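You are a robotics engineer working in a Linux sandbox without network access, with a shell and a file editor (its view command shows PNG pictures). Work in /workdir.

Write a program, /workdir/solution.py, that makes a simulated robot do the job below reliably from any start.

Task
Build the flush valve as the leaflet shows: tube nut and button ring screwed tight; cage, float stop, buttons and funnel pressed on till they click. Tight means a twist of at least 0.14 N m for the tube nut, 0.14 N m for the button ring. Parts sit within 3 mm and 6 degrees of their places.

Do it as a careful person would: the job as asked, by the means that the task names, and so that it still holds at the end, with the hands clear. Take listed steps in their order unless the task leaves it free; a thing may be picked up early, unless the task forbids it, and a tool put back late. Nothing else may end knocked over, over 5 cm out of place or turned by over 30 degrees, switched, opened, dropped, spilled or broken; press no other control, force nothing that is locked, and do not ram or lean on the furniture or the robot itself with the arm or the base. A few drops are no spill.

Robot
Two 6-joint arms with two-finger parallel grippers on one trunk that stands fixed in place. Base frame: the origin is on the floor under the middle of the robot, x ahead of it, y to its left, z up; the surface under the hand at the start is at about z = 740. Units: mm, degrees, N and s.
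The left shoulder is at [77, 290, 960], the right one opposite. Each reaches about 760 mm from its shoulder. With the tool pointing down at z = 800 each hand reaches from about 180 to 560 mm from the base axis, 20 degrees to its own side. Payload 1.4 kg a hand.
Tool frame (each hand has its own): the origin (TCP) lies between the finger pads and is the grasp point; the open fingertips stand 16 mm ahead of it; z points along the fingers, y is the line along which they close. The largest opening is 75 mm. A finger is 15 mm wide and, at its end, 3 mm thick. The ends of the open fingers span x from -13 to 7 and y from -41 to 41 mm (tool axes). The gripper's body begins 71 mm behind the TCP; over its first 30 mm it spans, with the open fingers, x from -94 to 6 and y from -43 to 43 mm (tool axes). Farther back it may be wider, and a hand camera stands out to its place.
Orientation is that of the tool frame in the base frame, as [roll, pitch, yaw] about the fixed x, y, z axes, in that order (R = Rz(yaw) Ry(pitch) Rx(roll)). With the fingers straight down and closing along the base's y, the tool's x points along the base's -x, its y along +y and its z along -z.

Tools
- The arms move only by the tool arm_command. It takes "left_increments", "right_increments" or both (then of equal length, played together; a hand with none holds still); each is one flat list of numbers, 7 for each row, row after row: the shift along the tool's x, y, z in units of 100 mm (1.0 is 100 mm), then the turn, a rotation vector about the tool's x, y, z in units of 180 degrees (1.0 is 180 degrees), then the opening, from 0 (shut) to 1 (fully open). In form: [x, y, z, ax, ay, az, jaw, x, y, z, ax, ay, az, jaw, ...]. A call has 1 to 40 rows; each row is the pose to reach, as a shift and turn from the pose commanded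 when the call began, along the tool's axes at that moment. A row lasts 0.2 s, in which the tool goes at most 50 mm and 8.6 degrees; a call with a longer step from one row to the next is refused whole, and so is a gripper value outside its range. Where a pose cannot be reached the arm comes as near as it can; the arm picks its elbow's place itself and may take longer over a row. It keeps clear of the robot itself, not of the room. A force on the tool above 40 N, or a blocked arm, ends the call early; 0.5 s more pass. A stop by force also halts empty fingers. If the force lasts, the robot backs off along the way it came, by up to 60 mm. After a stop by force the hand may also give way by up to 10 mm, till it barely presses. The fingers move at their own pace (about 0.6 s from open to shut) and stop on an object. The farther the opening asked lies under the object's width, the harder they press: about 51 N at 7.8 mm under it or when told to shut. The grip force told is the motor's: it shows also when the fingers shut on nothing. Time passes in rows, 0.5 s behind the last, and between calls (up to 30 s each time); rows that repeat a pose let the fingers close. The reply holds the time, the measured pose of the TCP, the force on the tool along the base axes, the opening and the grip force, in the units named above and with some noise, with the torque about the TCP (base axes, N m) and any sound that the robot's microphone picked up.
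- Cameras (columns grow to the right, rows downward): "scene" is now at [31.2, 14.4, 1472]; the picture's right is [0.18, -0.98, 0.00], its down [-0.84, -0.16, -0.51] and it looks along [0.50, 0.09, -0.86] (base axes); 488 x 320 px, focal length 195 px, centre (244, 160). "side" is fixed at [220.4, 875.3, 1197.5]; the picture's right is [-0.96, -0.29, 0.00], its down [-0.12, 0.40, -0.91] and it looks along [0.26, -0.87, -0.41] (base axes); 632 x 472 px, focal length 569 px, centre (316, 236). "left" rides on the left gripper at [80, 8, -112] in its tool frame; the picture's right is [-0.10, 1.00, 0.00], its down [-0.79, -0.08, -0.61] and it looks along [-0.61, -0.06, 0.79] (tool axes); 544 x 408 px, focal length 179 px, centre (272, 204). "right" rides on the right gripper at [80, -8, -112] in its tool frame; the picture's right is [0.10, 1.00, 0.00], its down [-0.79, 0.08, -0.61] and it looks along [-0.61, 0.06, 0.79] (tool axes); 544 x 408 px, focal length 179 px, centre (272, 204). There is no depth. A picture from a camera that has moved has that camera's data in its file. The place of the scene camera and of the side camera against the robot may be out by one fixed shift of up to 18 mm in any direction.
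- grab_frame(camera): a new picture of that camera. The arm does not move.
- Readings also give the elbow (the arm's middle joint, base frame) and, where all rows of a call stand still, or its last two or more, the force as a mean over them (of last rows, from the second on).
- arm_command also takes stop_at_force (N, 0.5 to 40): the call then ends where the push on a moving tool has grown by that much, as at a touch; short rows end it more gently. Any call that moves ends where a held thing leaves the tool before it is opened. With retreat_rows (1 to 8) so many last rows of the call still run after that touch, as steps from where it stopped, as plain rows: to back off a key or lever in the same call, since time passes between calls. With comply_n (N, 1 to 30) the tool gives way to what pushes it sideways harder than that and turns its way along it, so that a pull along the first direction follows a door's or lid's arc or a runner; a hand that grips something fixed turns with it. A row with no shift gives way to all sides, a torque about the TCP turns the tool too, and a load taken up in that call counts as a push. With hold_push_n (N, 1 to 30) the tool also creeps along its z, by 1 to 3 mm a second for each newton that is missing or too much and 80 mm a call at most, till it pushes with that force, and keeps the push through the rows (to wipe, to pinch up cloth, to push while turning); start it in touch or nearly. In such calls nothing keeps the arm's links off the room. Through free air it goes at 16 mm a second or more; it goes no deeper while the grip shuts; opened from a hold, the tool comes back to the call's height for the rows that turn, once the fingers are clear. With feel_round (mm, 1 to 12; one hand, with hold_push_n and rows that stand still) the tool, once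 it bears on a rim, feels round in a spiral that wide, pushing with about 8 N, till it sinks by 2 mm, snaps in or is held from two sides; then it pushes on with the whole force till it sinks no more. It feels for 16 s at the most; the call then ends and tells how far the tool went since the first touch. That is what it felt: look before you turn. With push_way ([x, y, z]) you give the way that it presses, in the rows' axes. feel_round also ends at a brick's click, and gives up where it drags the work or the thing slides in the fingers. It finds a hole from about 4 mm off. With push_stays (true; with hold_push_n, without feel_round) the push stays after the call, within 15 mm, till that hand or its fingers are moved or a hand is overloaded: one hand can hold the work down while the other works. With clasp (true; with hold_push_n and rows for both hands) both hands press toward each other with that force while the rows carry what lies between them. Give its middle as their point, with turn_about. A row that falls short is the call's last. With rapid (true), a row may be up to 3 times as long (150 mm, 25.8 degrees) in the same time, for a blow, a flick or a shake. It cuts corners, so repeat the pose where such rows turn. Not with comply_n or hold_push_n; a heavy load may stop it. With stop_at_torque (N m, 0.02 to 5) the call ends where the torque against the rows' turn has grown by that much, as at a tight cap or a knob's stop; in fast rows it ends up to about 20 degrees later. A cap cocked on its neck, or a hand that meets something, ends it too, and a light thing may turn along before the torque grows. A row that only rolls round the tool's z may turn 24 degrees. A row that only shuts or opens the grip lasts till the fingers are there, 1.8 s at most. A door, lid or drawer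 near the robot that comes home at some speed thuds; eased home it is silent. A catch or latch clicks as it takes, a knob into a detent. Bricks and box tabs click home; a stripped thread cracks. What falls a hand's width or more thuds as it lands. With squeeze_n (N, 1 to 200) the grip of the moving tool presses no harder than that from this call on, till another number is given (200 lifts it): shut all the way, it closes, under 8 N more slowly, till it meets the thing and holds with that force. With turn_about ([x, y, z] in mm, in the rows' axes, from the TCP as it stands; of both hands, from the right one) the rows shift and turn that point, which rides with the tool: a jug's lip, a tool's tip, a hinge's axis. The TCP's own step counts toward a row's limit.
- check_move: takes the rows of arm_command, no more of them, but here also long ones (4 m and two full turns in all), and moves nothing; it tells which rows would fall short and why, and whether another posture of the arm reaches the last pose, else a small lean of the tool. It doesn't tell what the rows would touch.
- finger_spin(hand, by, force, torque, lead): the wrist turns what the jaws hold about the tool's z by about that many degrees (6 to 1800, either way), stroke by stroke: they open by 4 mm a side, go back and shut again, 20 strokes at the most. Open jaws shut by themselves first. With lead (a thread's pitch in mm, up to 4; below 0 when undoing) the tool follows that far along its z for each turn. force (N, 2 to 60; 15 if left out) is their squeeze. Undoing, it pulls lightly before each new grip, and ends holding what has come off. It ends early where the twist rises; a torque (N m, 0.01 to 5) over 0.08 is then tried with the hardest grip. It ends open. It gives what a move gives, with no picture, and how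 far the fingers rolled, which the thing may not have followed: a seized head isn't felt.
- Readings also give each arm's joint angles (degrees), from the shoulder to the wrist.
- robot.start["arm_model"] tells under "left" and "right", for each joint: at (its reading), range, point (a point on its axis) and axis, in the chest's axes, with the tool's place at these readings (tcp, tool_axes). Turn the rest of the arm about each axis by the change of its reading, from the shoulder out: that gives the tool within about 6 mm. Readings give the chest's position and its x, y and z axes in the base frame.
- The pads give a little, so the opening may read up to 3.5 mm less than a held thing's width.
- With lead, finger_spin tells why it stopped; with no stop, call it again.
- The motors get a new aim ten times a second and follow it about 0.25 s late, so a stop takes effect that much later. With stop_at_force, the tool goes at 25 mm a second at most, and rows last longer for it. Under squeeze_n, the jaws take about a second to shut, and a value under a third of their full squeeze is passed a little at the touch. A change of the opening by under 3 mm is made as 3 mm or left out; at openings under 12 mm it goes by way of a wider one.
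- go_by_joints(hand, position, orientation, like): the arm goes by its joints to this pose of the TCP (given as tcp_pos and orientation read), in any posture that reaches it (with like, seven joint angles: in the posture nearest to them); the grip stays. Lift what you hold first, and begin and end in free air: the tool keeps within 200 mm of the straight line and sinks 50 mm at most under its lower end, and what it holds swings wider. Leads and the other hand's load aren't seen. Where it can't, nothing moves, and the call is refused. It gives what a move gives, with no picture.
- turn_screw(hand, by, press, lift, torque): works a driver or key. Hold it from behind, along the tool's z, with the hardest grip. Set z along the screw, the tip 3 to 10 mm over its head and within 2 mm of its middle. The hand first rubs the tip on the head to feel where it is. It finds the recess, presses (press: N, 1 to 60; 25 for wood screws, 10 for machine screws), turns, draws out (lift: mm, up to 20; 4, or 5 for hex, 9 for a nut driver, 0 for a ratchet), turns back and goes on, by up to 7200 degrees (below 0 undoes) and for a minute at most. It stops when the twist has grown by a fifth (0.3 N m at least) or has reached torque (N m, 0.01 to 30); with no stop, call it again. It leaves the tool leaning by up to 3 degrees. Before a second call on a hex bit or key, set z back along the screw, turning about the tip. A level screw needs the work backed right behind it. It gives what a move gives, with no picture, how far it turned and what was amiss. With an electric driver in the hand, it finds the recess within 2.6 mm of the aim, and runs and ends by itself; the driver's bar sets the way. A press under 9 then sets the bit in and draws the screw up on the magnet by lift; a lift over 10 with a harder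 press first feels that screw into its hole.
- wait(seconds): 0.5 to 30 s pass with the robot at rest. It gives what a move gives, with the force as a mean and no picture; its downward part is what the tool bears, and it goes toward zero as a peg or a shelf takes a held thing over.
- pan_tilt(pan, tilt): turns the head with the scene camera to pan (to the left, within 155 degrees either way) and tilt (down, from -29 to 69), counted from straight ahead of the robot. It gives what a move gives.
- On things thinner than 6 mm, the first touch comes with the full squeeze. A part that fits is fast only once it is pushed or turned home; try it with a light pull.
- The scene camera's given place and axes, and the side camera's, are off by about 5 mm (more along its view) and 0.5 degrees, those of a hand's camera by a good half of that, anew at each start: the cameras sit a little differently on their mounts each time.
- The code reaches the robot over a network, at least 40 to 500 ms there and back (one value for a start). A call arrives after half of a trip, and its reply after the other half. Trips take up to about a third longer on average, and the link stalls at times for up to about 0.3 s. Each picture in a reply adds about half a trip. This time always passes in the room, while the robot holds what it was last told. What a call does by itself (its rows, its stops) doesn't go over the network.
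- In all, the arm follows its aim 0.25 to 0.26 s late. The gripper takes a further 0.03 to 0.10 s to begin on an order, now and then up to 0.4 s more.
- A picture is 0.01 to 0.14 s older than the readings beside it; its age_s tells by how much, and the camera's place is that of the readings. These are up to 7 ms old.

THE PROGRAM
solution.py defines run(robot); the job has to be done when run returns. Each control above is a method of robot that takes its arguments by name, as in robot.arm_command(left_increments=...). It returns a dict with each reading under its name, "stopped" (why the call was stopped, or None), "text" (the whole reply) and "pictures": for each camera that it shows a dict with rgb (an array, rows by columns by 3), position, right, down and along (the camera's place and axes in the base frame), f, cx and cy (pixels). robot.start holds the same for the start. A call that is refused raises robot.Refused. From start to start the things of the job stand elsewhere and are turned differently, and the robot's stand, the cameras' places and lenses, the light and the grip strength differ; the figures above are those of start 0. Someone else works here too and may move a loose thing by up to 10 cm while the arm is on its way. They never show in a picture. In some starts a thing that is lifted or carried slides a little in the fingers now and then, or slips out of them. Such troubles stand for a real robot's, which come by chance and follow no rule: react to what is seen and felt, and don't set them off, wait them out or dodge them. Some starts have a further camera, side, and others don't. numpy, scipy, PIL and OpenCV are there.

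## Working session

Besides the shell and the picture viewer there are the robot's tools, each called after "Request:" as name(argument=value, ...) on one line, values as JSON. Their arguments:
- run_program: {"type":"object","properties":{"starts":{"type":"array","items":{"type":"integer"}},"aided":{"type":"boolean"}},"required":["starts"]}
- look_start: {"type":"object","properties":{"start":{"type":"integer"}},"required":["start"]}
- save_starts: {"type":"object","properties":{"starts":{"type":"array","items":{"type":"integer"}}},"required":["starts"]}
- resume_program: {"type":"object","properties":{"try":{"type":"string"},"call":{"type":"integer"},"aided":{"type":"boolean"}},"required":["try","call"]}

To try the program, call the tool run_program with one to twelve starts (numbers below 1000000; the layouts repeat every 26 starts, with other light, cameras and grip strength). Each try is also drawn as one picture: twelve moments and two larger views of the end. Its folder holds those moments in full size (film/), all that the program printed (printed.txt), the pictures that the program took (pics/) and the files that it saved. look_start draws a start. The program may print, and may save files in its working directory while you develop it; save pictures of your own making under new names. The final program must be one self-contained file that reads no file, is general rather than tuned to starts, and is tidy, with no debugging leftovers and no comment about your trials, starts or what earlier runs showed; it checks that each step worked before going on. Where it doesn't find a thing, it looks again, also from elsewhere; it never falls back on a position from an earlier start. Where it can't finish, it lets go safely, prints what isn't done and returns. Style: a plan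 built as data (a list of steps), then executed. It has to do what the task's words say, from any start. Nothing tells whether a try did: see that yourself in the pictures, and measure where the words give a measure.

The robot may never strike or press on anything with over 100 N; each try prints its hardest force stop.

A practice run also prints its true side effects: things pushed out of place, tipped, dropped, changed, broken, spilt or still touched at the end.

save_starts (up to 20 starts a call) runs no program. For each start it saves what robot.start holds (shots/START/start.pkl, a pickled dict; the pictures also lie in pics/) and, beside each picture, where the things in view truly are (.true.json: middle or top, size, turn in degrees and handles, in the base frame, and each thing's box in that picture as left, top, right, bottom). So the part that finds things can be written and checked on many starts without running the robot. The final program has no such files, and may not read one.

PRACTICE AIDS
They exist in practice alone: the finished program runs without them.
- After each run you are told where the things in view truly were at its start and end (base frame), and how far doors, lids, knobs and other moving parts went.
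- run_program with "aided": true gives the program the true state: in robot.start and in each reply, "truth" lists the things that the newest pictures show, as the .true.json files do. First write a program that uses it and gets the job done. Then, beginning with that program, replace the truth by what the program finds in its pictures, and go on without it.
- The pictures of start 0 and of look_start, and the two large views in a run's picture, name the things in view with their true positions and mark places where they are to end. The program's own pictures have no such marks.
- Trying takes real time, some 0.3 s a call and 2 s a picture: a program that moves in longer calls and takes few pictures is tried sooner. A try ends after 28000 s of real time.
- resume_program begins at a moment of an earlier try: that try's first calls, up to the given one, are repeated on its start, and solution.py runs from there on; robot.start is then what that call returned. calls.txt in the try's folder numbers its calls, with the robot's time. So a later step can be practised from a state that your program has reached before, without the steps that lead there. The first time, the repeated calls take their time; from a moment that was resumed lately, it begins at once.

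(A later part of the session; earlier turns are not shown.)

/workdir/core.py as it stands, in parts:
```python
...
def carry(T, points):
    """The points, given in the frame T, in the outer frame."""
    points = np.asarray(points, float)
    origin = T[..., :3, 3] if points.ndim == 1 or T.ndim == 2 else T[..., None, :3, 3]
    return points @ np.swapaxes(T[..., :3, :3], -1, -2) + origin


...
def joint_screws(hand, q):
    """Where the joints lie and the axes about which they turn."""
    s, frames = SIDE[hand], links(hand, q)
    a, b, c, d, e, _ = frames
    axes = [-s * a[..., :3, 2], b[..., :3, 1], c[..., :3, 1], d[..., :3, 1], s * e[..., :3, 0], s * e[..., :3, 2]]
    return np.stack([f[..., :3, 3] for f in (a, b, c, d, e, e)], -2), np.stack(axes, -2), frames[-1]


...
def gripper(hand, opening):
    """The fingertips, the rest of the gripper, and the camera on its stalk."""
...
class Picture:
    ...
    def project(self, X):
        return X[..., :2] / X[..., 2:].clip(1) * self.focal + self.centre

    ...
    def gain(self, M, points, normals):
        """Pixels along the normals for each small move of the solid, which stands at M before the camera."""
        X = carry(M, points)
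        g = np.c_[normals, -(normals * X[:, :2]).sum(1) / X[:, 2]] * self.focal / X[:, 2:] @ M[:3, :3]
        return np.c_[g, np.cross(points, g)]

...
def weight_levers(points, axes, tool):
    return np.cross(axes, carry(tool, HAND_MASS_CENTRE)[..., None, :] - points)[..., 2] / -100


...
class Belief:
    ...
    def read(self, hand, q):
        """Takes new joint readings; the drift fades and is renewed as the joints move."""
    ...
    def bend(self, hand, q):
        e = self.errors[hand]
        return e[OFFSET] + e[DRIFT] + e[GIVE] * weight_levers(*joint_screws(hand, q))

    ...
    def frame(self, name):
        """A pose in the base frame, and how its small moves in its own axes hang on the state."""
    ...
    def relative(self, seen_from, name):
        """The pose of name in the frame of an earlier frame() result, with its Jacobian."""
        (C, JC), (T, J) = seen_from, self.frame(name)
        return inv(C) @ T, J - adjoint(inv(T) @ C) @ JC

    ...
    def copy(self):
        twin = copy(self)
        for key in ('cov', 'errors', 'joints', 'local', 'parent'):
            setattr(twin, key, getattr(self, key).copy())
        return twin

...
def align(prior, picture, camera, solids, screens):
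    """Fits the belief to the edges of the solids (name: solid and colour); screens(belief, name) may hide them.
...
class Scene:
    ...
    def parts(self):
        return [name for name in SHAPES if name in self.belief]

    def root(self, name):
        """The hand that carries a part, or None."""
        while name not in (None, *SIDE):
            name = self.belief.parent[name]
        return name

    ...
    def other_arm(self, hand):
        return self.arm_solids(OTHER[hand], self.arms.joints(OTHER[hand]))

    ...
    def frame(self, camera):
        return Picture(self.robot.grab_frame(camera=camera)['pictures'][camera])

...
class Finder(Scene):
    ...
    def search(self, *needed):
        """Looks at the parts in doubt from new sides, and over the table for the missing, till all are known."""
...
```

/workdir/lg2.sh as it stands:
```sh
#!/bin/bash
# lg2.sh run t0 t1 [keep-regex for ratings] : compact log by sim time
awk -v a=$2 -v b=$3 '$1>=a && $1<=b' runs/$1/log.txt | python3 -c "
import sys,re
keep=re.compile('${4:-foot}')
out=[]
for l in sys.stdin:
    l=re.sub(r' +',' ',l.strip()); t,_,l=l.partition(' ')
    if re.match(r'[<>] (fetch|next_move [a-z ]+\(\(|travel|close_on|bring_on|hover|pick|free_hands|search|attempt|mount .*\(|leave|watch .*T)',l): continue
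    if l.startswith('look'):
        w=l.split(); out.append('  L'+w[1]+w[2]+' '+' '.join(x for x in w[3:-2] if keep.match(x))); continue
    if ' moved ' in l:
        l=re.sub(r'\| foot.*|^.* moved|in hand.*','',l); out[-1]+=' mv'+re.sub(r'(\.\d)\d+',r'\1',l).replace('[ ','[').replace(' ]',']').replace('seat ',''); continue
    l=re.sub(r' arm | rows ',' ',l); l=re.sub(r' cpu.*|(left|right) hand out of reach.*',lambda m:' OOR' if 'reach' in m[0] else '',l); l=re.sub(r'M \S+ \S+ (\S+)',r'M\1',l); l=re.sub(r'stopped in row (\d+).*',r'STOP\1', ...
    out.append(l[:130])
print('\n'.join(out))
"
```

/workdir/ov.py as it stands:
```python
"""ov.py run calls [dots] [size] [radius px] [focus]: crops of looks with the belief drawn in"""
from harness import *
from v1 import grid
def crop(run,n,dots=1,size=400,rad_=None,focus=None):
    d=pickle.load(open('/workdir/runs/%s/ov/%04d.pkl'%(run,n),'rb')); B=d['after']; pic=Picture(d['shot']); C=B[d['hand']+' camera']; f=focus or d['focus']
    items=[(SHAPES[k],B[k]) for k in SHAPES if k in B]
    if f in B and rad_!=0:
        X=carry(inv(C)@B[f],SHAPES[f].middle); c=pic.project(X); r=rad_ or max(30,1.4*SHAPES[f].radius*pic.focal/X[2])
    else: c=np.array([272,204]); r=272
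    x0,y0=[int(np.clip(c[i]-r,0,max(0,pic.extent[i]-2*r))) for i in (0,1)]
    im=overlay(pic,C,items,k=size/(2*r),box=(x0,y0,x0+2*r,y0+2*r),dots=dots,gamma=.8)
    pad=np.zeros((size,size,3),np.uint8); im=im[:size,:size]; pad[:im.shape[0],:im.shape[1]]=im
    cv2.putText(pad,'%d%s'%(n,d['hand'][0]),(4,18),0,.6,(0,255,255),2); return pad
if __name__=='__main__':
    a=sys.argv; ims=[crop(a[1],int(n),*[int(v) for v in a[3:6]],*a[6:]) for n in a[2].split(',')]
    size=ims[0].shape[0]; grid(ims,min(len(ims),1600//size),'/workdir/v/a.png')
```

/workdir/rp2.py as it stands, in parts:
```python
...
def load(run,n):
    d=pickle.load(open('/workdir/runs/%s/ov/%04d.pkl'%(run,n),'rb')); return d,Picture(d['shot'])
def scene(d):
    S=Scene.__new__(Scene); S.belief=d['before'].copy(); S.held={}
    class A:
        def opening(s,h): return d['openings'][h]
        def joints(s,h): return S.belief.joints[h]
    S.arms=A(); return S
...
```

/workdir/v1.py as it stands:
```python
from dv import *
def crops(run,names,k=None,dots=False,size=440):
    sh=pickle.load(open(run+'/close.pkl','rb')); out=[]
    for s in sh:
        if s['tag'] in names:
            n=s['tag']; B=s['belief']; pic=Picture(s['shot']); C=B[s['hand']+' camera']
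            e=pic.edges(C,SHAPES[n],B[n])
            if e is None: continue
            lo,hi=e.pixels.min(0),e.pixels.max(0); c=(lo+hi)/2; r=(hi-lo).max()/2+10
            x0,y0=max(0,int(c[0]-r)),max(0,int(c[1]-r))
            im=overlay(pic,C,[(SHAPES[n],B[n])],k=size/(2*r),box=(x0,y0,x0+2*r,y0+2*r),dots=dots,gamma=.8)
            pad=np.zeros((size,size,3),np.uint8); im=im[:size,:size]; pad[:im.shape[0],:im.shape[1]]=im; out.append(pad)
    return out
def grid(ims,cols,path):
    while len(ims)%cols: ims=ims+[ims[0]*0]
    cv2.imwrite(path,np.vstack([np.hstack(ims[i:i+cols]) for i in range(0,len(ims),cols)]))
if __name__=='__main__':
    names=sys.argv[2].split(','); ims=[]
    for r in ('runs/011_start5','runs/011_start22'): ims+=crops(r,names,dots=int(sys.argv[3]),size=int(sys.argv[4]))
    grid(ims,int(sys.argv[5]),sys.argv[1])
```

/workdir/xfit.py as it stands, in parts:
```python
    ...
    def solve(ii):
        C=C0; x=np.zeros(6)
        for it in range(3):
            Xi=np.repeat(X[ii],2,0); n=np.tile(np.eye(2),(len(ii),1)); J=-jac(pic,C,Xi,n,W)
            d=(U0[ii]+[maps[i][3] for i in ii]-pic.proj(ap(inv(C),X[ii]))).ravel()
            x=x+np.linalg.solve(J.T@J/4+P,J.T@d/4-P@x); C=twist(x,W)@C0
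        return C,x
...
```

```bash
cd /workdir && ./lg2.sh 029_start52 1585 1700 'foot|laon|coer' | cut -c1-150 | awk 'NR<=46 || NR%9==0' | head -70
```

```text
#1188 l 8 368.4 56.7 898.7 F 1 0 5 M-0.02 jaw 19.8 30.3
  Ll#1189 foot:92 coer:78 laon:84 mv [0.2 -0.2 0.3] off [-1.2 -0.3 8.4] tilt [0.5 0.3] 
  Lr#1191 coer:64 laon:76 mv [-0.1 0.3 -0.] off [-1. -0.3 8.4] tilt [0. 0.3] 
#1192 l 3 367.9 57.8 903.3 F 1 -0 -2 M0.01 jaw 19.8 30.6
  Ll#1194 foot:72 coer:80 laon:79 mv [-0.2 -0.3 -0.4] off [-0.2 0.9 12.7] tilt [0.1 -0.2] 
  Lr#1196 coer:75 laon:75 mv [0. -0.1 -0.2] off [-0.4 0.9 12.5] tilt [0.1 -0.2] 
#1197 l 2 369.4 57.3 904.8 F 0 -1 -0 M0.00 jaw 19.8 31.4
  Ll#1199 foot:86 coer:81 laon:79 mv [-0. 0. 0.2] off [-0.6 -0.8 14.0] tilt [0.1 0.1] 
  Lr#1201 coer:71 laon:72 mv [0. -0. -0.] off [-0.7 -0.8 14.0] tilt [0.2 0.1] 
#1202 l 2 368.5 57.7 902.7 F 1 -1 1 M0.01 jaw 19.8 30.1
  Ll#1204 foot:84 coer:81 laon:73 mv [0.1 0.1 0.1] off [-0.0 0.1 12.3] tilt [0.1 0.2] 
  Lr#1206 coer:75 laon:78 mv [0. -0. -0.1] off [-0.1 0.1 12.2] tilt [0.1 0.2] 
#1207 l 8 369.4 57.0 898.7 F -1 1 5 M-0.01 jaw 19.8 30.1
  Ll#1209 foot:77 coer:77 laon:87 mv [0.2 0.1 0.3] off [-0.5 -1.1 8.4] tilt [0.3 0.5] 
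  Lr#1211 coer:70 laon:88 mv [-0. 0.3 0.1] off [-0.3 -1.0 8.5] tilt [0.1 0.5] 
#1212 l 3 367.8 56.1 903.6 F -1 0 -2 M0.00 jaw 19.8 30.6
  Ll#1214 foot:74 coer:86 laon:73 mv [0.2 0.5 -0.1] off [-0.7 0.2 13.2] tilt [0.2 0.] 
  Lr#1216 coer:76 laon:70 mv [0. -0.1 -0.1] off [-0.9 0.2 13.0] tilt [0.2 0.1] 
#1217 l 8 368.7 55.2 899.3 F 2 0 6 M-0.02 jaw 19.8 31.0
  Ll#1219 foot:77 coer:76 laon:86 mv [0.2 -0.2 -0.1] off [-1.9 -0.8 8.7] tilt [0.3 0.5] 
  Lr#1221 coer:72 laon:76 mv [0. 0.3 0.2] off [-1.6 -0.8 8.8] tilt [0.3 0.5] 
#1222 l 3 370.0 56.8 903.9 F -2 1 0 M0.01 jaw 19.8 30.6
  Ll#1224 coer:87 laon:85 mv [-0.9 -1.1 -0.1] off [-0.9 -1.1 13.5] tilt [0.4 0.4] 
  Lr#1226 coer:73 laon:80 mv [0. -0. -0.2] off [-1.0 -1.1 13.3] tilt [0.3 0.3] 
#1227 l 2 370.2 56.8 902.4 F -1 1 -0 M0.01 jaw 19.8 30.6
  Ll#1229 coer:83 laon:81 mv [-0.2 0.2 0.2] off [-0.9 -1.1 11.5] tilt [-0. -0.1] 
  Lr#1231 coer:78 laon:85 mv [0. 0.1 -0.] off [-0.9 -1.1 11.5] tilt [-0. -0.1] 
#1232 l 2 370.2 58.0 901.9 F 1 -2 -0 M0.02 jaw 19.8 30.3
  Ll#1234 coer:84 laon:78 mv [0. -0. 0.1] off [0.4 -1.1 11.1] tilt [-0.1 -0.] 
  Lr#1236 coer:72 laon:79 mv [0. -0. -0.1] off [0.4 -1.1 11.0] tilt [-0.1 -0.] 
#1237 l 7 371.5 56.0 899.5 F 1 0 7 M-0.04 jaw 19.8 30.5
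  Ll#1239 coer:73 laon:78 mv [0.5 0.2 -0.] off [-1.0 -3.0 8.9] tilt [0.3 0.5] 
  Lr#1241 coer:73 laon:84 mv [-0.1 0.3 0.2] off [-0.7 -3.0 9.0] tilt [0. 0.5] 
#1242 l 3 367.4 58.5 901.6 F 1 -1 0 M0.00 jaw 19.8 30.0
  Ll#1244 foot:82 coer:77 laon:82 mv [0.4 0.3 -0.1] off [1.6 1.2 10.2] tilt [-0.3 -0.3] 
  Lr#1246 coer:70 laon:85 mv [-0. -0.1 -0.] off [1.5 1.2 10.1] tilt [-0.3 -0.3] 
#1247 l 7 368.5 56.3 898.2 F 3 -1 3 M-0.04 jaw 19.8 30.6
  Ll#1249 foot:83 coer:80 laon:92 mv [0.2 0.3 0.1] off [-0.2 -0.7 7.8] tilt [0.5 0.4] 
  Lr#1251 coer:68 laon:80 mv [-0. -0. 0.] off [-0.2 -0.6 7.9] tilt [0.7 0.5] 
#1252 l 3 368.5 54.3 903.8 F -2 2 -1 M0.02 jaw 19.8 30.6
  Ll#1253 foot:78 coer:71 laon:79 mv [-0. 0.1 0.] off [-2.1 -1.0 13.2] tilt [0.2 0.1] 
  Lr#1255 coer:73 laon:82 mv [-0. 0.1 0.1] off [-2.0 -1.0 13.2] tilt [0.2 0.1] 
#1256 l 8 370.1 53.5 899.3 F 2 -0 6 M0.01 jaw 20.0 31.2
  Ll#1257 foot:84 coer:76 laon:83 mv [-0. -0.3 0.1] off [-2.5 -2.2 9.2] tilt [0.5 0.4] 
  Lr#1259 coer:76 laon:87 mv [0. 0. -0.1] off [-2.6 -2.3 9.1] tilt [0.4 0.4] 
#1260 l 3 368.0 58.9 902.3 F 2 -1 -2 M0.01 jaw 19.8 31.2
  Lr#1273 coer:80 laon:78 mv [-0. 0.1 0.1] off [2.7 -0.9 13.5] tilt [-0.1 -0.] 
  Lr#1287 coer:73 laon:79 mv [0. -0.1 -0.2] off [-1.8 0.5 9.0] tilt [0.3 0.7] 
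  Lr#1301 coer:80 laon:77 mv [-0. -0. -0.1] off [1.0 0.8 12.1] tilt [0.2 -0.2] 
  Lr#1315 coer:80 laon:65 mv [-0. 0.1 0.1] off [-2.4 0.0 12.9] tilt [-0.1 0.3] 
  Lr#1329 coer:76 laon:62 mv [-0. -0.2 -0.2] off [0.1 -2.4 12.7] tilt [-0.1 -0.1] 
  Lr#1344 coer:69 laon:76 mv [-0. 0.1 0.] off [0.8 3.3 12.3] tilt [-0. -0.1] 
  Lr#1359 coer:71 laon:72 mv [0. -0.2 0.] off [-3.8 -3.5 9.2] tilt [0.6 0.7] 
  Lr#1374 coer:74 laon:76 mv [-0. -0.1 -0.1] off [3.2 -1.0 13.0] tilt [-0.1 0.2] 
> park right
```

```bash
cd /workdir && ./lg2.sh 029_start57 1592 1690 'smon|coer' | cut -c1-150 | head -70
```

```text
#920 r 32 287.8 -27.5 957.1 F 1 1 1 M0.00 jaw 22.8 0.1
< watch (right)
  Ll#922 coer:54 smon:60 mv [0.2 0.1 -1.3] off [4.8 -7.1 16.9] tilt [0.3 0.7] 
  Lr#923 coer:80 smon:69 mv [0.1 0.1 1.4] off [4.6 -7.1 18.3] tilt [0.2 0.8] 
#924 l 4 360.8 -121.9 907.3 F 2 -1 0 M-0.03 jaw 13.9 32.2
  Ll#925 coer:57 smon:78 mv [-2.8 -2.3 -1.] off [3.8 -1.5 12.9] tilt [-2. 0.8] 
  Lr#926 coer:80 smon:93 mv [0.7 0.9 1.6] off [2.8 -1.1 14.5] tilt [0.2 -0.5] 
#927 l 2 363.0 -118.3 904.2 F -1 0 -1 M0.01 jaw 13.9 33.2
  Ll#929 coer:61 smon:62 mv [-0.2 -0.2 -0.3] off [-0.6 0.3 11.7] tilt [-0. -0.1] 
  Lr#930 coer:74 smon:97 mv [0. 0.1 0.1] off [-0.8 0.4 11.8] tilt [0.2 -0.2] 
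#931 l 2 363.2 -119.2 904.9 F 2 -2 1 M0.00 jaw 13.9 32.5
  Ll#933 coer:64 smon:50 mv [0.3 -0. -0.1] off [-0.3 0.7 12.1] tilt [0.1 -0.1] 
  Lr#934 coer:78 smon:95 mv [0. 0. -0.1] off [-0.4 0.7 12.1] tilt [0.1 -0.2] 
#935 l 8 362.2 -119.4 896.7 F -0 0 1 M0.02 jaw 13.9 32.8
  Ll#937 coer:66 smon:56 mv [-1. -2. 1.6] off [2.0 -0.5 5.6] tilt [-4.2 1.7] 
  Lr#939 coer:70 smon:97 mv [1.5 2.1 -1.5] off [-0.3 0.3 4.1] tilt [0.3 -0.] 
> press left small button
#940 l 1 {sq: 200} 362.3 -119.2 895.8 F 2 -2 0 M0.04 jaw 13.7 56.0
#941 l 4 360.7 -118.7 890.7 F 1 -1 10 M-0.07 jaw 13.7 56.2
#942 l 4 361.4 -117.8 888.4 F 1 -0 18 M-0.02 jaw 13.7 55.9
#943 l 4 360.4 -116.0 885.6 F 1 -2 23 M-0.03 jaw 13.7 56.0
#944 l 4 360.2 -115.4 884.0 F 0 -2 27 M-0.03 jaw 13.7 56.1
#945 l 4 358.3 -120.5 896.1 F -0 -1 30 M-0.01 jaw 13.7 56.1 STOP4
#946 l 5 359.4 -119.0 893.6 F -3 2 2 M0.00 jaw 13.7 56.1
#947 l 3 359.8 -118.7 893.3 F -0 -0 2 M0.01 jaw 13.7 56.3
#948 l 1 {sq: 200} 361.2 -118.3 892.5 F -1 -0 3 M-0.02 jaw 23.7 0.0
#949 l 4 361.5 -114.8 902.0 F -1 0 -1 M0.00 jaw 23.7 0.2
> look_on_base small button (left,right) (1.66)
  Ll#952 coer:61 smon:77 mv [-1. 1.1 -0.2] off [-0.1 0.0 1.4] tilt [0.1 -0.4] 
  Lr#952 coer:78 smon:93 mv [-0.2 0.2 -0.4] off [-0.1 0.1 1.1] tilt [-0.1 -0.6] 
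< look_on_base True
PRINT Trouble: the small button has not clicked
> mount small button
> regrip small button
> park left
#953 l 3 362.2 -113.8 926.9 F 8 -6 1 M-0.03 jaw 23.7 0.0
#954 l 21 193.3 453.5 1016.2 F 0 1 0 M0.03 jaw 23.7 0.0
> seize right small button G(h12.5 l0) -60.00
#955 r 1 {sq: 200} 287.5 -28.1 956.3 F 0 0 0 M-0.03 jaw 22.8 0.1
#956 r 21 358.1 -116.5 917.7 F -0 -0 0 M0.01 jaw 22.8 0.0
  Lr#957 coer:77 smon:88 mv [0.1 0.5 -0.1] off [-0.2 0.2 1.0] tilt [-0.1 -0.5] 
#958 r 4 356.4 -117.1 892.6 F -0 -0 -0 M-0.04 jaw 22.8 0.1
  Lr#959 coer:81 smon:70 mv [-0. 0.1 0.] off [-0.2 0.1 1.0] tilt [-0.1 -0.5] 
#960 r 2 357.7 -117.3 897.0 F -0 0 -1 M-0.01 jaw 22.8 0.1
  Lr#961 coer:50 smon:48 mv [0.1 -0. -0.] off [-0.2 0.1 1.0] tilt [-0. -0.5] 
#962 r 1 {sq: 35} 358.9 -117.1 899.2 F 0 -0 -0 M-0.02 jaw 13.5 35.9
< seize None
< regrip right
> press right small button
#963 r 1 {sq: 200} 358.8 -117.2 899.1 F 1 0 -0 M0.01 jaw 13.5 35.5
#964 r 4 358.6 -120.0 896.7 F 1 1 8 M-0.02 jaw 13.5 35.3
#965 r 4 358.5 -120.5 896.1 F 3 1 17 M0.00 jaw 13.7 36.2
#966 r 4 358.4 -120.6 894.3 F 0 0 20 M-0.03 jaw 13.7 35.6 heard: snap
#967 r 5 358.6 -118.9 896.2 F -1 0 2 M0.04 jaw 13.7 36.0
#968 r 3 358.8 -119.4 897.9 F 1 1 0 M-0.01 jaw 13.7 36.4
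#969 r 1 {sq: 200} 358.8 -119.4 898.0 F 2 1 -0 M-0.01 jaw 23.6 0.1
#970 r 4 358.8 -120.2 925.2 F 0 0 -2 M0.00 jaw 23.6 0.0
> look_on_base small button (right) (0)
  Lr#971 coer:65 smon:88 mv [-0.2 -0.6 0.3] off [0.3 -0.1 0.3] tilt [0.5 -0.2] 
< look_on_base True
< mount None
== checkpoint small button call 971
> mount large button
> check_ends large button
> hollowness large button True
#972 r 11 523.5 -213.2 765.4 F -1 0 3 M0.02 jaw 23.6 0.2
  Lr#973  mv [-0. 0. 0.] 
< hollowness 0.00802861
< next_move (right,G(h13 l25),15.00,None,True)
> seize right large button G(h13 l25) 15.00
```

```bash
cd /workdir && awk '$1>1530 && $1<1800' runs/029_start52/log.txt | grep -E "hollowness|check_ends|next_move|> pick|put_|PRINT|> press|snap|> leave" | cut -c1-150; python3 ov.py 029_start52 1189,1191,1249,1251,1204,1206 0 400 45 "large button"; grep -h -A1 "> press" runs/029_*/log.txt | grep "squeeze_n" | sed -E 's/.*arm (.).*jaw ([0-9.]+ [0-9.]+).*/\1 \2/' | tr '\n' ';'
```

```text
1530.5 > press right small button
1537.5     #1144 arm r rows 4  373.8 55.4 891.9 F 1 1 21 M 0.07 0.17 -0.05 jaw 13.4 51.2  heard: snap
1539.1 > leave right small button (left)
1542.6 > next_move large button ((None,.))
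1542.6 < next_move (left,G(h13 l30),-15.00,None,True) cpu 1.4
1542.6 > pick left large button G(h13 l30) -15.00
1694.1 PRINT Trouble: the large button does not go on
1697.5 > put_aside left
1697.5 > put_down left T(350,-90,740;yaw 0 tilt 0)
1717.9 > next_move large button ((None,.))
1717.9 < next_move (right,G(h13 l10),30.00,None,True) cpu 0.3
1717.9 > pick right large button G(h13 l10) 30.00
1765.9 > press right large button
1771.4     #1428 arm r rows 4  359.3 42.4 898.1 F 0 1 17 M -0.22 -0.04 0.00 jaw 19.5 50.0  heard: snap
1773.0 > leave right large button (left)
1776.7 > next_move funnel ((None,.))
1776.7 < next_move (right,G(h25 l50),0.00,T(380,225,740;yaw 0 tilt 0),False) cpu 1.2
1776.7 > pick right funnel G(h25 l50) 0.00
1791.5 > put_down right T(380,225,740;yaw 0 tilt 0)
l 56.0 49.9;l 14.7 51.3;r 13.4 51.0;r 19.4 49.8;l 40.0 50.2;r 56.6 54.6;l 14.8 56.1;l 13.5 56.0;r 19.5 55.8;r 40.5 54.7;l 56.6 53.9;l 14.8 53.0;l 13.7 53.9;r 19.4 53.7;l 39.9 53.0;r 56.2 54.8;l 14.5 56.2;l 13.7 56.0;r 13.5 35.5;r 19.3 56.4;r 40.4 54.3;l 56.6 50.4;l 14.8 30.8;r 13.7 30.1;l 19.6 50.1;l 40.6 49.9;r 56.6 58.7;l 14.4 60.4;l 13.4 59.9;r 19.5 59.5;r 40.3 58.6;
```

View /workdir/v/a.png

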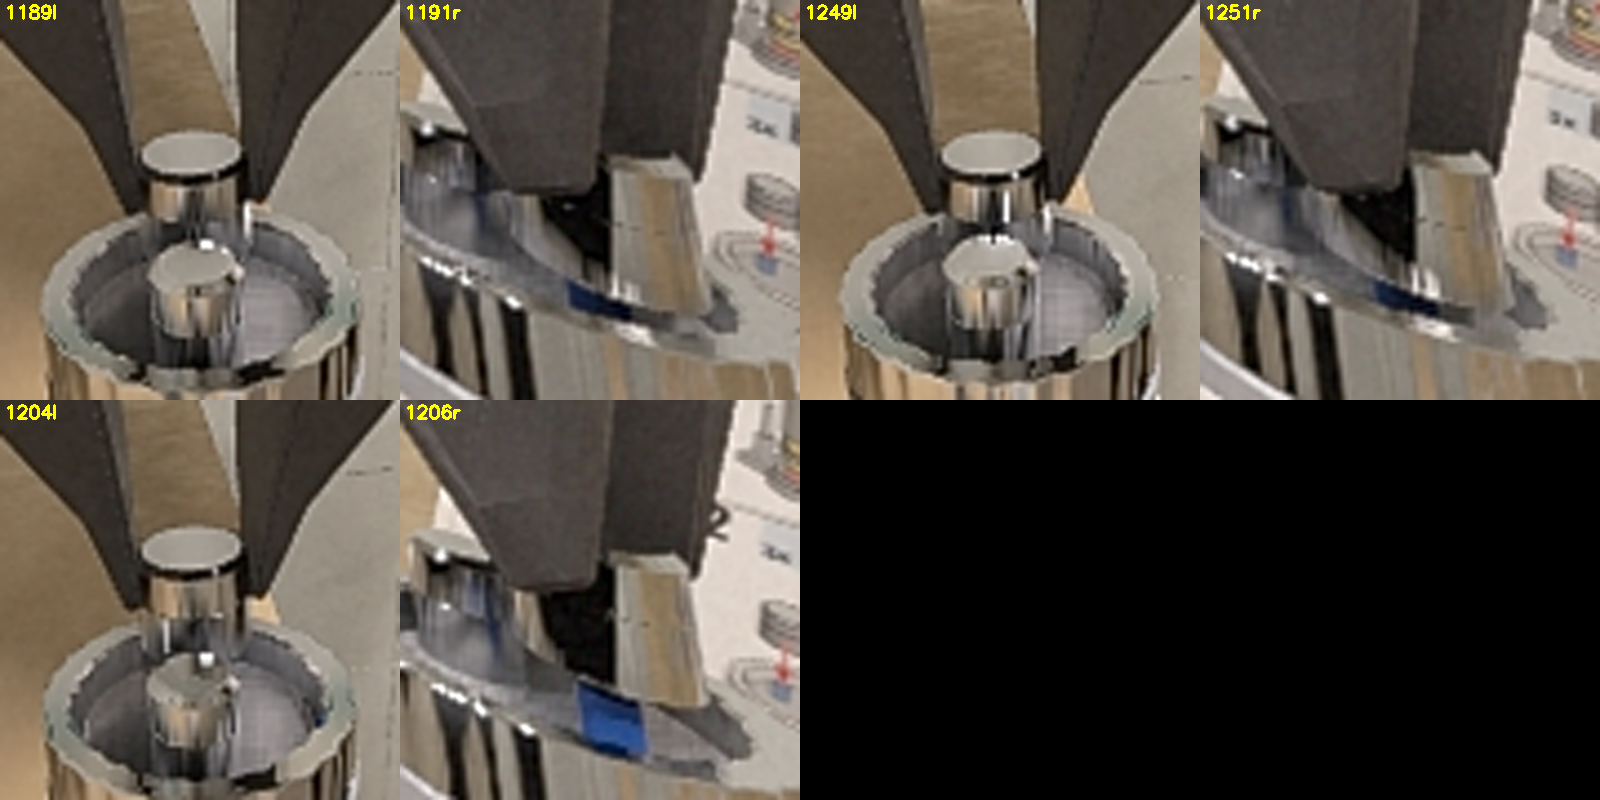

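```bash
cd /workdir && python3 ov.py 029_start52 1204,1206,1209,1211 1 800 50 "large button"; awk '$1>1585 && $1<1695' runs/029_start52/log.txt | grep -A4 -E "arm l rows [6-9]" | grep -E "arm l rows [6-9]|seat off" | awk '/arm/{f=$0; sub(/.* F /,"",f); sub(/ M.*/,"",f); n=0; next} {n++; if(n==2){s=$0; sub(/.*seat off /,"",s); sub(/tilt.*/,"",s); print s, "F", f}}' | tr '\n' ';'
```

```text
[-1.   -0.34  8.48]  F 1 0 5;[-0.3  -1.08  8.54]  F -1 1 5;[-1.68 -0.82  8.86]  F 2 0 6;[-0.75 -3.01  9.08]  F 1 0 7;[-0.28 -0.69  7.9 ]  F 3 -1 3;[-2.69 -2.31  9.13]  F 2 -0 6;[ 1.26 -4.25  9.13]  F 1 0 7;[-1.81  0.57  9.01]  F 2 -0 5;[-2.15 -4.13  9.18]  F 2 -0 6;[ 0.38 -1.05  8.35]  F -1 0 4;[-3.82 -0.42  9.18]  F 1 -0 6;[ 0.42 -4.63  9.19]  F 0 0 6;[-1.15 -0.45  8.36]  F 0 1 5;[-3.88 -3.57  9.24]  F 1 1 6;[ 2.23 -2.3   9.23]  F 1 0 5;
```

View /workdir/v/a.png

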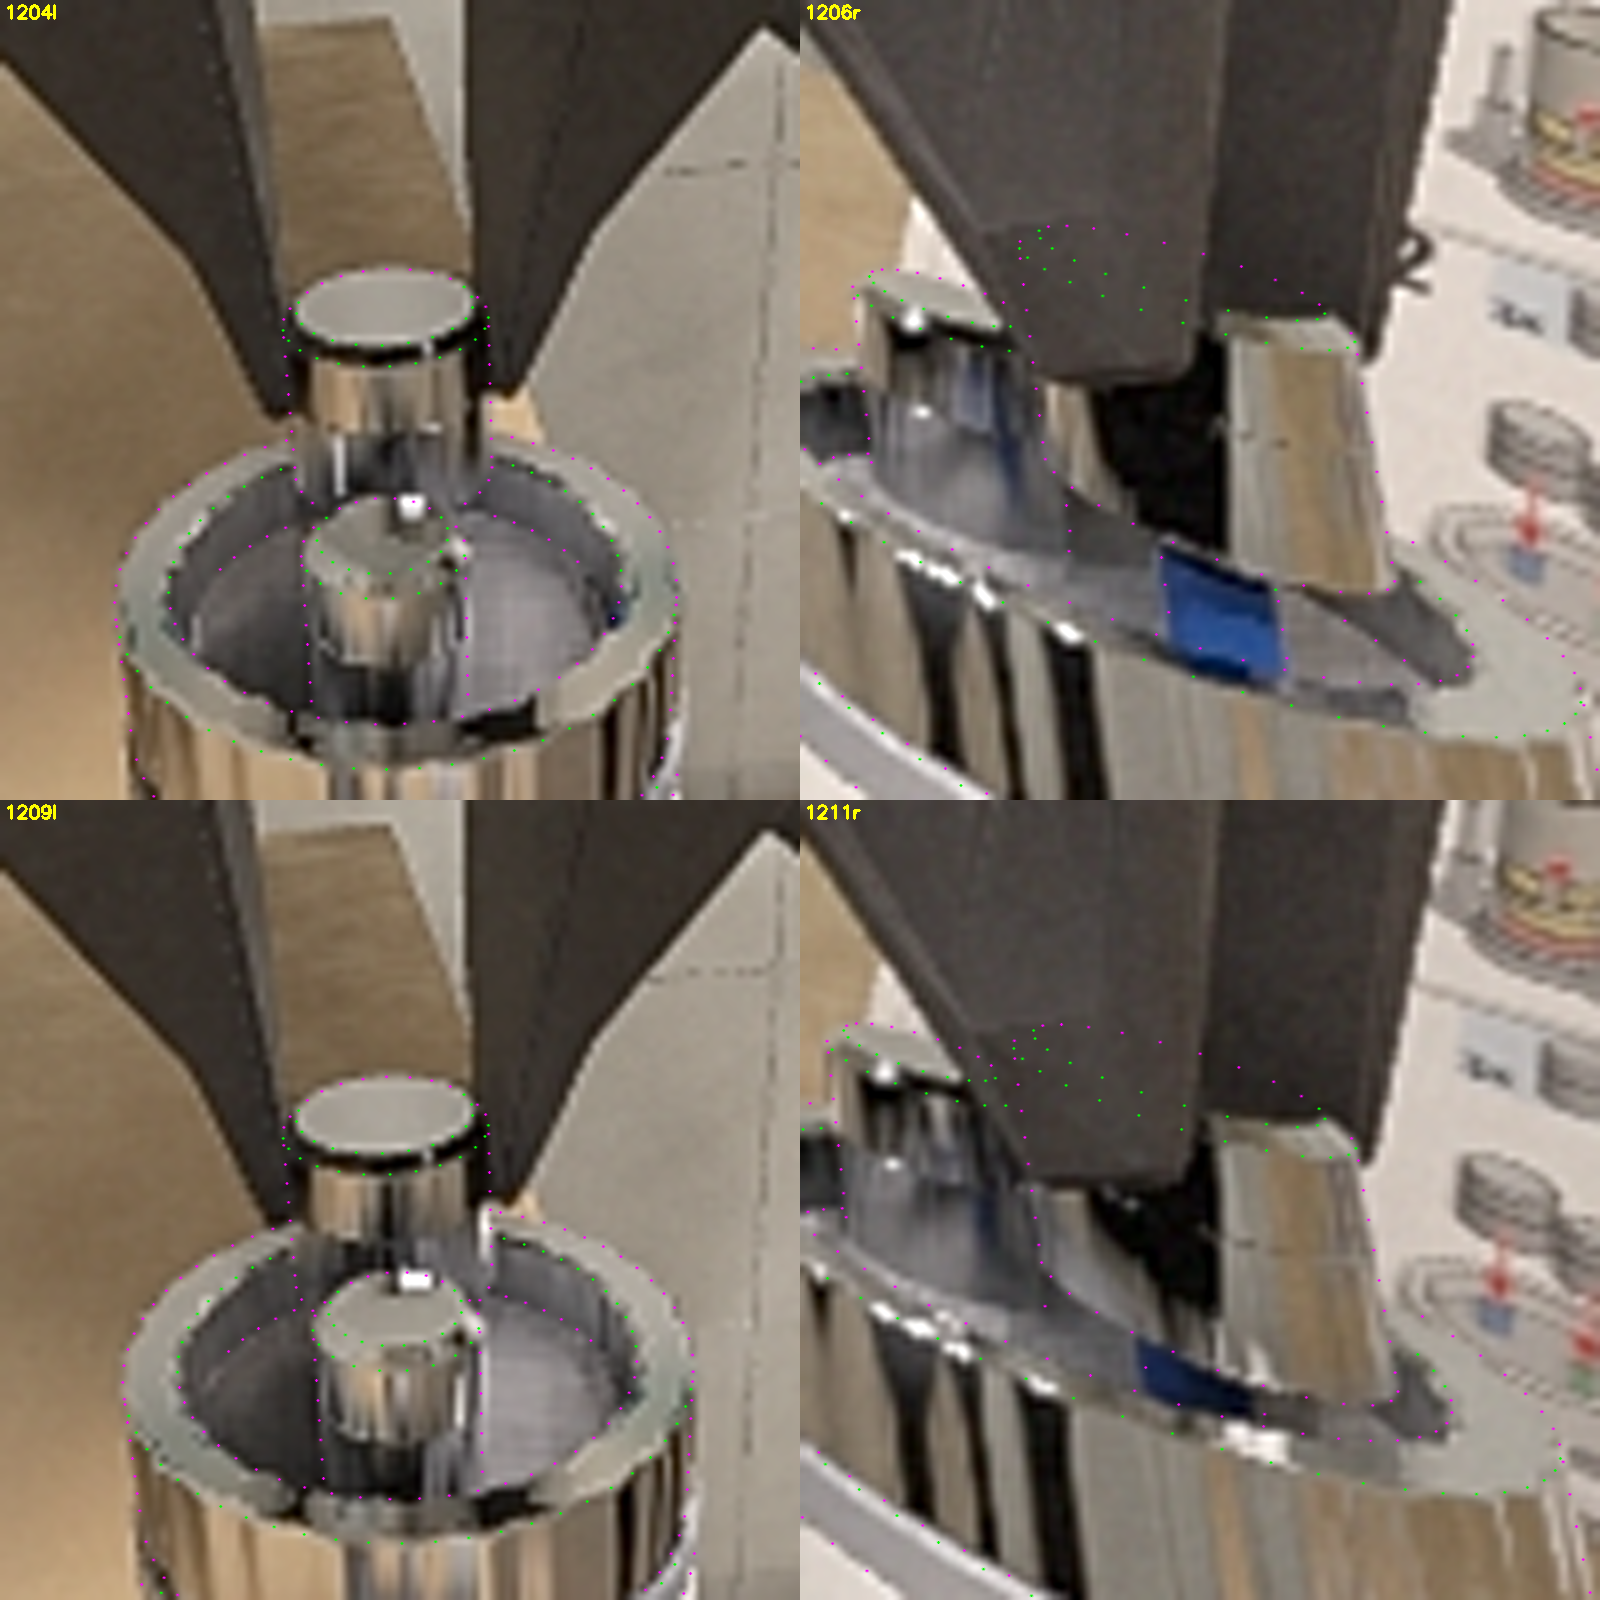

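```bash
cd /workdir && cat > t39.py <<'EOF'
"""time and calls per step; pecks"""
import re,sys,numpy as np
rows={}
for r in sys.argv[1:]:
    L=open(f'runs/{r}/log.txt').read().split('\n'); part=None; st=None
    for i,l in enumerate(L):
        m=re.search(r'> bring_on \w+ ([a-z ]+)',l)
        if m: part=m[1].strip(); st=dict(h=[],t=float(l.split()[0]))
        if st is not None:
            m=re.search(r'seat off \[([^\]]*)\]',l)
            if m: st['h'].append(float(m[1].split()[2]))
            if re.search(r'< bring_on|PRINT|> (press|lower|leave) ',l):
                h=np.array(st['h'][1::2]); ups=int((np.diff(h)>2.3).sum()) if len(h)>1 else 0
                rows.setdefault(part,[]).append('%s:%d/%.0fs'%(r.split('start')[1],ups,float(l.split()[0])-st['t'])); st=None
for k,v in rows.items(): print('%-13s'%k,' '.join(v))
EOF
python3 t39.py $(cd runs; ls -d 029_*)
```

```text
tube          52:0/29s 53:0/32s 54:0/15s 55:0/19s 57:1/35s 58:0/28s 61:0/21s
nut           52:0/38s 53:0/53s 54:1/40s 55:0/35s 57:0/54s 58:0/34s 61:0/34s
seal          52:1/50s 53:0/14s 54:0/30s 55:0/25s 57:0/30s 58:0/32s 61:0/25s
piston        52:0/36s 54:0/29s 55:0/44s 57:0/34s 58:0/38s 61:0/16s
ring float    52:0/22s 54:0/22s 55:1/40s 57:1/44s 58:0/34s 61:0/20s
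cage          52:0/30s 54:0/30s 55:0/37s 57:1/43s 58:0/33s 61:0/27s
side float    52:0/28s 54:0/33s 55:0/27s 57:0/37s 58:0/32s 61:0/20s
float stop    52:0/28s 54:0/23s 55:0/17s 57:0/31s 58:0/32s 61:0/23s
cover         52:0/31s 54:0/34s 55:2/44s 57:0/42s 58:0/42s 61:1/42s
button ring   52:0/13s 54:0/42s 55:1/23s 57:0/27s 58:0/22s 61:0/30s
small button  52:2/42s 54:1/36s 55:0/20s 57:0/33s 58:5/85s 61:0/22s
large button  52:13/128s 52:1/28s 54:2/46s 55:1/34s 57:1/39s 58:2/61s 61:2/48s
funnel        52:1/29s 54:0/19s 55:1/21s 57:1/43s 58:0/30s 61:1/30s
```

```bash
cd /workdir && for r in 023_start7 023_start25 023_start22 023_start19 023_start8 023_start14 $(cd runs; ls -d 025_* 026_*); do echo -n "$r: "; awk '/> pick .* seal/{f=1} /> (pick|mount) .*(piston|foot)/{f=0} f' runs/$r/log.txt | grep -E "#[0-9]* arm|PRINT" | sed -E 's/.*(arm [lr]) rows ([0-9]+) (\{[^}]*\})?.*jaw ([0-9.]+) ([0-9.]+)(.*)/\3 \4\/\5/; s/.*PRINT Trouble: the seal/ T:/' | sed -E "s/'squeeze_n': //; s/ +/ /g" | grep -vE " (2[2-9]|[3-7][0-9])\.[0-9]/" | head -16 | cut -c1-30 | tr '\n' ';'; echo; done | cut -c1-260; ./lg2.sh 029_start61 505 541 'seal' | cut -c1-110 | tail -22
```

```text
023_start7: {2.5} 14.0/6; 14.0/7; 14.0/6; 14.0/6; 17.2/6;{'stop_at_force': 15} 17.4/6; 17.4/6;
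023_start25: {2.5} 16.6/6; 16.6/6; 16.6/6; 16.6/6; 16.6/6; 16.3/6; 18.1/6;{'stop_at_force': 15} 18.1/7; 18.1/7;
023_start22: {2.5} 18.6/2; 18.6/2; 18.6/2; 18.6/2; 18.6/2;{'stop_at_force': 15} 18.6/2; 18.4/2;
023_start19: {2.5} 15.8/7; 15.8/7; 15.8/7; 15.8/7; 14.8/2; 13.9/17;{35} 13.9/33; 13.9/34; 13.8/34; 13.9/34; 13.8/33; 13.8/34;{2.5} 15.1/19; 13.9/6; 13.9/7; 13.9/7;
023_start8: {2.5} 18.5/4; 18.5/4; 18.5/4; 18.5/4; 18.5/4;{'stop_at_force': 15} 18.5/4; 18.5/4;
023_start14: {2.5} 17.8/7; 17.8/6; 16.8/5; 16.8/5; 16.8/5; 16.8/5;{'stop_at_force': 15} 17.5/5;{'stop_at_force': 15} 17.5/6;{'stop_at_force': 15} 17.5/6; 17.5/5;
025_start14: {35} 19.1/0.0; 19.1/0.0; 19.1/0.0; 19.1/0.0; 19.1/0.0; 19.1/0.0; T: is not where it was;{35} 19.1/0.1; 19.1/0.1; 19.1/0.0; 19.1/0.1; 19.1/0.1; 19.1/0.1; T: is not where it was;{35} 19.1/0.0; 19.1/0.1;
025_start19: {35} 18.8/0.1; 18.8/0.1; 18.1/0.0; 18.1/0.1; 18.8/0.1; 18.1/0.1; 18.8/0.0; 18.8/0.1; 18.8/0.0; 18.8/0.0; 18.8/0.0; 18.8/0.1; 18.8/0.0; 18.8/0.0; 18.8/0.1; 18.8/0.7;
025_start22:  18.4/0.0;{35} 18.4/0.8; 18.4/0.5; 18.4/0.5; 18.4/0.7; 17.6/50.3; 17.6/49.8; 17.6/50.4; 17.6/49.9; 17.6/50.0; 17.6/49.7; 17.6/50.2;
025_start24: {35} 19.1/0.0; 19.1/0.1; 19.1/0.0; 19.1/0.0; 19.1/0.1; 19.1/0.1; T: is not where it was;{35} 16.9/7.8; 16.9/8.2; 16.9/8.3; 16.9/8.2; 16.9/7.9; 16.9/7.8; 18.3/0.0;{35} 19.1/0.1; 19.1/0.1;
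025_start25: {35} 17.8/56.1; 184.2 PRINT Trouble: stopped ;{35} 17.8/56.0; 17.8/56.3;{35} 17.4/9.2; 17.4/9.9; 18.1/0.0; 18.1/0.1; 17.4/9.1; 18.1/0.0; 17.4/9.5; 18.1/13.1; 18.1/14.5; 18.1/13.8; 18.1/14.0; 18.1/14.1;
025_start7:  18.1/0.0;{35} 19.1/0.1; 19.1/0.1; 19.1/0.0; 19.1/0.0; 19.1/0.1; 19.1/0.1; 19.1/0.1; 19.1/0.0; 19.1/0.1; 19.1/0.1; 19.1/0.0;
026_start14: {200} 17.5/1.3; 17.5/0.8; 17.5/0.2; T: has slipped out of the fin;{200} 17.5/0.1;{200} 17.5/0.2;{200} 16.5/0.0; 16.5/0.0; 18.2/0.0;{200} 18.2/0.1;{200} 17.2/0.8; 17.2/0.5; 17.5/1.1; 17.5/1.2; 17.5/1.2; 17.5/1.0;
026_start19: {200} 17.2/57.6; 125.4 PRINT Trouble: stopped ; 17.2/57.7;{200} 16.9/49.2; 16.9/49.4; 18.1/0.0; 18.1/0.1; 16.9/49.5; 18.1/0.0; 17.2/51.2; 17.7/54.0; 17.7/53.3; 17.7/53.9; 17.7/53.3; 17.7/53.5; 17.7/53.5;
026_start22:  18.4/0.1;{200} 17.2/9.2; 17.2/9.4; 17.2/9.2; 17.2/8.5; 17.2/9.0; 17.2/9.2; 17.6/48.4; 17.6/48.1; 17.6/47.4; 17.6/47.8; 17.6/48.3; 17.6/48.3; 17.6/47.9;
026_start24: {200} 18.3/0.1;{200} 17.4/1.2; 17.6/1.7; 17.6/1.9; 17.6/1.8; 17.4/1.2; 17.4/0.6;{200} 17.6/57.6; 200.4 PRINT Trouble: stopped ; 17.6/57.5;{200} 17.8/1.2; 17.8/0.6; 17.8/0.5; 17.8/0.9; 17.8/1.1; 17.6/0.0;
026_start25: {200} 17.8/0.1;{200} 17.0/0.8; 17.0/1.9; 18.1/0.0; 18.1/0.1; 17.0/2.3; 18.1/0.1; 17.0/2.4; 17.0/2.1; 17.0/1.7; 17.4/4.5; 17.4/3.1; 17.4/3.4; 17.4/3.5; 17.4/3.5; 17.4/3.1;
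026_start7:  18.1/0.0;{200} 17.5/53.2; 103.6 PRINT Trouble: stopped ; 17.5/52.9;{200} 17.7/1.4; 17.7/1.1; 17.7/1.8; 17.7/0.9; 17.7/0.8; 17.5/0.3; T: has slipped out of the fin;{200} 17.6/0.1;{200} 17.4/4.4; 17.4/4.1;{200} 17.7/1.9; 17.5/0.9;
#381 r 1 {sq: 200} 328.4 -94.1 777.8 F -4 -2 1 M0.04 jaw 49.9 0.1
#382 r 3 329.1 -94.6 786.7 F 2 1 -2 M0.02 jaw 49.9 0.0
  Lr#383  mv [0.5 -0.8 0.1] off [-0.2 -0.3 0.3] tilt [-0.6 -0.1] 
#384 l 3 331.9 11.3 789.6 F 1 -0 -2 M0.03 jaw 15.0 60.2
#385 l 1 {sq: 200} 331.8 11.3 789.9 F -1 0 0 M0.00 jaw 24.0 0.0
#386 l 4 333.3 10.4 826.3 F 0 -1 -0 M0.03 jaw 24.0 0.1
  Ll#388 seal:85 mv [-0.5 0.1 -0.5] off [-0.2 -0.3 -0.1] tilt [-0.6 0.] 
< screw None
< mount None
== checkpoint nut call 388
> mount seal
< next_move (left,G(h10 l40),-15.00,T(425,15,740;yaw 0 tilt 0),False)
> seize left seal G(h10 l40) -15.00
#389 l 4 333.4 11.0 886.8 F 0 -0 -1 M0.01 jaw 24.0 0.2
#390 l 1 {sq: 200} 334.2 10.6 888.0 F 1 -1 -1 M0.00 jaw 31.0 0.1
#391 l 26 647.4 61.8 793.5 F -4 2 1 M-0.01 jaw 31.0 0.0
  Ll#393 seal:0 mv [-0.1 -0.3 0.] 
  Ll#393 seal:15 mv [-0. -0. -0.] 
  Ll#394 seal:0 mv [-0. -0. 0.] 
  Ll#394 seal:14 mv [-0. 0. 0.] 
> lose seal
PRINT Trouble: the seal is not where it was
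```

```bash
cd /workdir && cat > t40.py <<'EOF'
"""camera pose evidence per far look, with a loose arm"""
from rp2 import *
import glob
run=sys.argv[1]; last={}; out=[]
for f in sorted(glob.glob(f'runs/{run}/ov/*.pkl')):
    n=int(f[-8:-4]); d,pic=load(run,n); h=d['hand']; B=d['before']; q=B.joints[h]
    far=abs(q-last.get(h,q+99)).sum()>25; prevq=last.get(h); last[h]=q
    if not far or n<45 or B.cov is None: continue
    S=scene(d); B=S.belief; names=[k for k in S.parts() if not S.root(k)]
    solids={k:(SHAPES[k],COLOUR[k]) for k in names}
    own=gripper(h,round(d['openings'][h]))[:2]; other=S.other_arm(h)
    def screens(b,name): return [(SHAPES[k],b[k]) for k in S.parts() if k!=name]+[(s,b[h]) for s in own]+other
    L=B.copy(); rows=np.arange(len(L.cov))[L.slot[h]][DRIFT]; L.cov[rows,rows]+=np.array([.6,.8,.8,1.5,1.5,1.5])**2
    N,R=align(L,pic,h+' camera',solids,screens)
    good=[k for k,(e,s) in R.items() if s>.55]
    if len(good)<2: continue
    ref=min(good,key=lambda k:norm((B[k]-B[h+' camera'])[:3,3]))
    M0,J0=B.relative(B.frame(h+' camera'),ref); M1,_=N.relative(N.frame(h+' camera'),ref)
    H=pic.gain(M0,np.tile(SHAPES[ref].middle,(2,1)),np.eye(2))@J0
    px=pic.project(carry(M1,SHAPES[ref].middle))-pic.project(carry(M0,SHAPES[ref].middle)); Cp=H@B.cov@H.T+np.eye(2)*.5
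    out.append(dict(n=n,h=h,q=q,prevq=prevq,lev=weight_levers(*joint_screws(h,q)),bend=N.bend(h,q),bend0=B.bend(h,q),base=N.errors[h][BASE],cov=N.cov[np.ix_(rows,rows)],px=px,m=px@np.linalg.solve(Cp,px),good=len(good),held=[k for k in S.parts() if S.root(k)==h]))
pickle.dump(out,open(f'/tmp/far_{run}.pkl','wb'))
m=np.array([o['m'] for o in out]); print(run,len(m),'mahal2 median %.1f  >9: %d  >16: %d >25: %d'%(np.median(m),(m>9).sum(),(m>16).sum(),(m>25).sum()),[(o['n'],o['h'][0],int(o['m'])) for o in out if o['m']>16])
EOF
printf '%s\n' 52 54 55 57 58 61 | timeout 570 xargs -P2 -I{} python3 t40.py 029_start{}
```

```text
029_start54 92 mahal2 median 0.3  >9: 1  >16: 1 >25: 0 [(962, 'l', 18)]
029_start52 107 mahal2 median 0.3  >9: 0  >16: 0 >25: 0 []
029_start55 90 mahal2 median 0.7  >9: 2  >16: 2 >25: 0 [(550, 'r', 23), (1078, 'l', 18)]
029_start57 86 mahal2 median 0.3  >9: 0  >16: 0 >25: 0 []
029_start58 92 mahal2 median 1.0  >9: 1  >16: 0 >25: 0 []
029_start61 87 mahal2 median 0.2  >9: 0  >16: 0 >25: 0 []
```

```bash
cd /workdir && python3 - <<'EOF'
import pickle,glob,numpy as np
np.set_printoptions(precision=1,suppress=True,linewidth=200)
for f in sorted(glob.glob('/tmp/far_029*')):
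    for o in pickle.load(open(f,'rb')):
        if o['m']>6: print(f[-6:-4],o['n'],o['h'][0],int(o['m']),'q',o['q'].round(),'lev',o['lev'],'d',o['bend']-o['bend0'],o['held'])
D=[o for f in glob.glob('/tmp/far_029*') for o in pickle.load(open(f,'rb'))]
print(np.percentile([o['lev'] for o in D],[1,10,50,90,99],axis=0))
print(np.percentile([o['q'] for o in D],[1,10,50,90,99],axis=0))
EOF
```

```text
54 962 l 18 q [ 40.  23. 125.  28.  91.  -6.] lev [-0.   2.9  1.9  0.1 -0.   0. ] d [ 0.   0.2  0.1 -0.4  0.4  2.4] []
54 1002 l 7 q [34. 35. 88. 57. 52. 89.] lev [-0.   3.9  2.4  0.   0.3 -0. ] d [-0.2 -0.   0.7 -0.2  0.6 -1. ] ['small button']
55 550 r 23 q [ 29.  64.  30.  34.  38. -35.] lev [-0.   5.7  3.3  0.9  0.3  0. ] d [-0.  -0.8  1.   1.7 -0.6 -1.6] []
55 702 l 7 q [ 35.  31.  88.  61.  90. -65.] lev [-0.   3.8  2.4 -0.   0.   0. ] d [ 0.4 -0.  -0.3  0.6 -0.3  0.2] ['side float']
55 820 l 6 q [  4. -35. 150.  32.  28. -55.] lev [-0.   1.5  3.   0.6  0.4 -0. ] d [ 0.3 -0.7 -0.1  0.  -0.3  0.5] []
55 1078 l 18 q [ 43.  22. 110.  53. 128. -87.] lev [-0.   3.1  2.2 -0.1 -0.3  0. ] d [ 0.4 -0.4  1.  -0.3 -1.   1. ] ['small button']
58 580 l 12 q [ 46.  57.  63.  31.  65. -37.] lev [-0.   5.2  3.   0.6  0.2 -0. ] d [ 0.4 -0.4  1.  -1.2  0.1  0.7] ['cage']
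61 966 l 6 q [ -0.  35. 141. -72.  42. -15.] lev [-0.   3.4  1.9  1.1  0.1 -0. ] d [ 0.6  0.3 -1.3  0.9  0.1  0.8] []
[[-0.   1.9  1.5 -0.6 -0.3 -0. ]
 [ 0.   2.8  1.6 -0.5 -0.1 -0. ]
 [-0.   3.7  2.4  0.1  0.1  0. ]
 [-0.   4.9  3.   0.6  0.3  0. ]
 [ 0.   5.6  3.5  1.2  0.5  0. ]]
[[ -19.6  -26.4   36.2  -46.9   15.3 -103. ]
 [   3.9   16.9   59.8   12.4   49.   -82.3]
 [  28.6   31.4   91.8   55.1   83.4    9.8]
 [  50.    60.4  133.8   77.4   98.4   95.2]
 [  68.6   71.1  156.4   80.4  129.6  110.4]]
```

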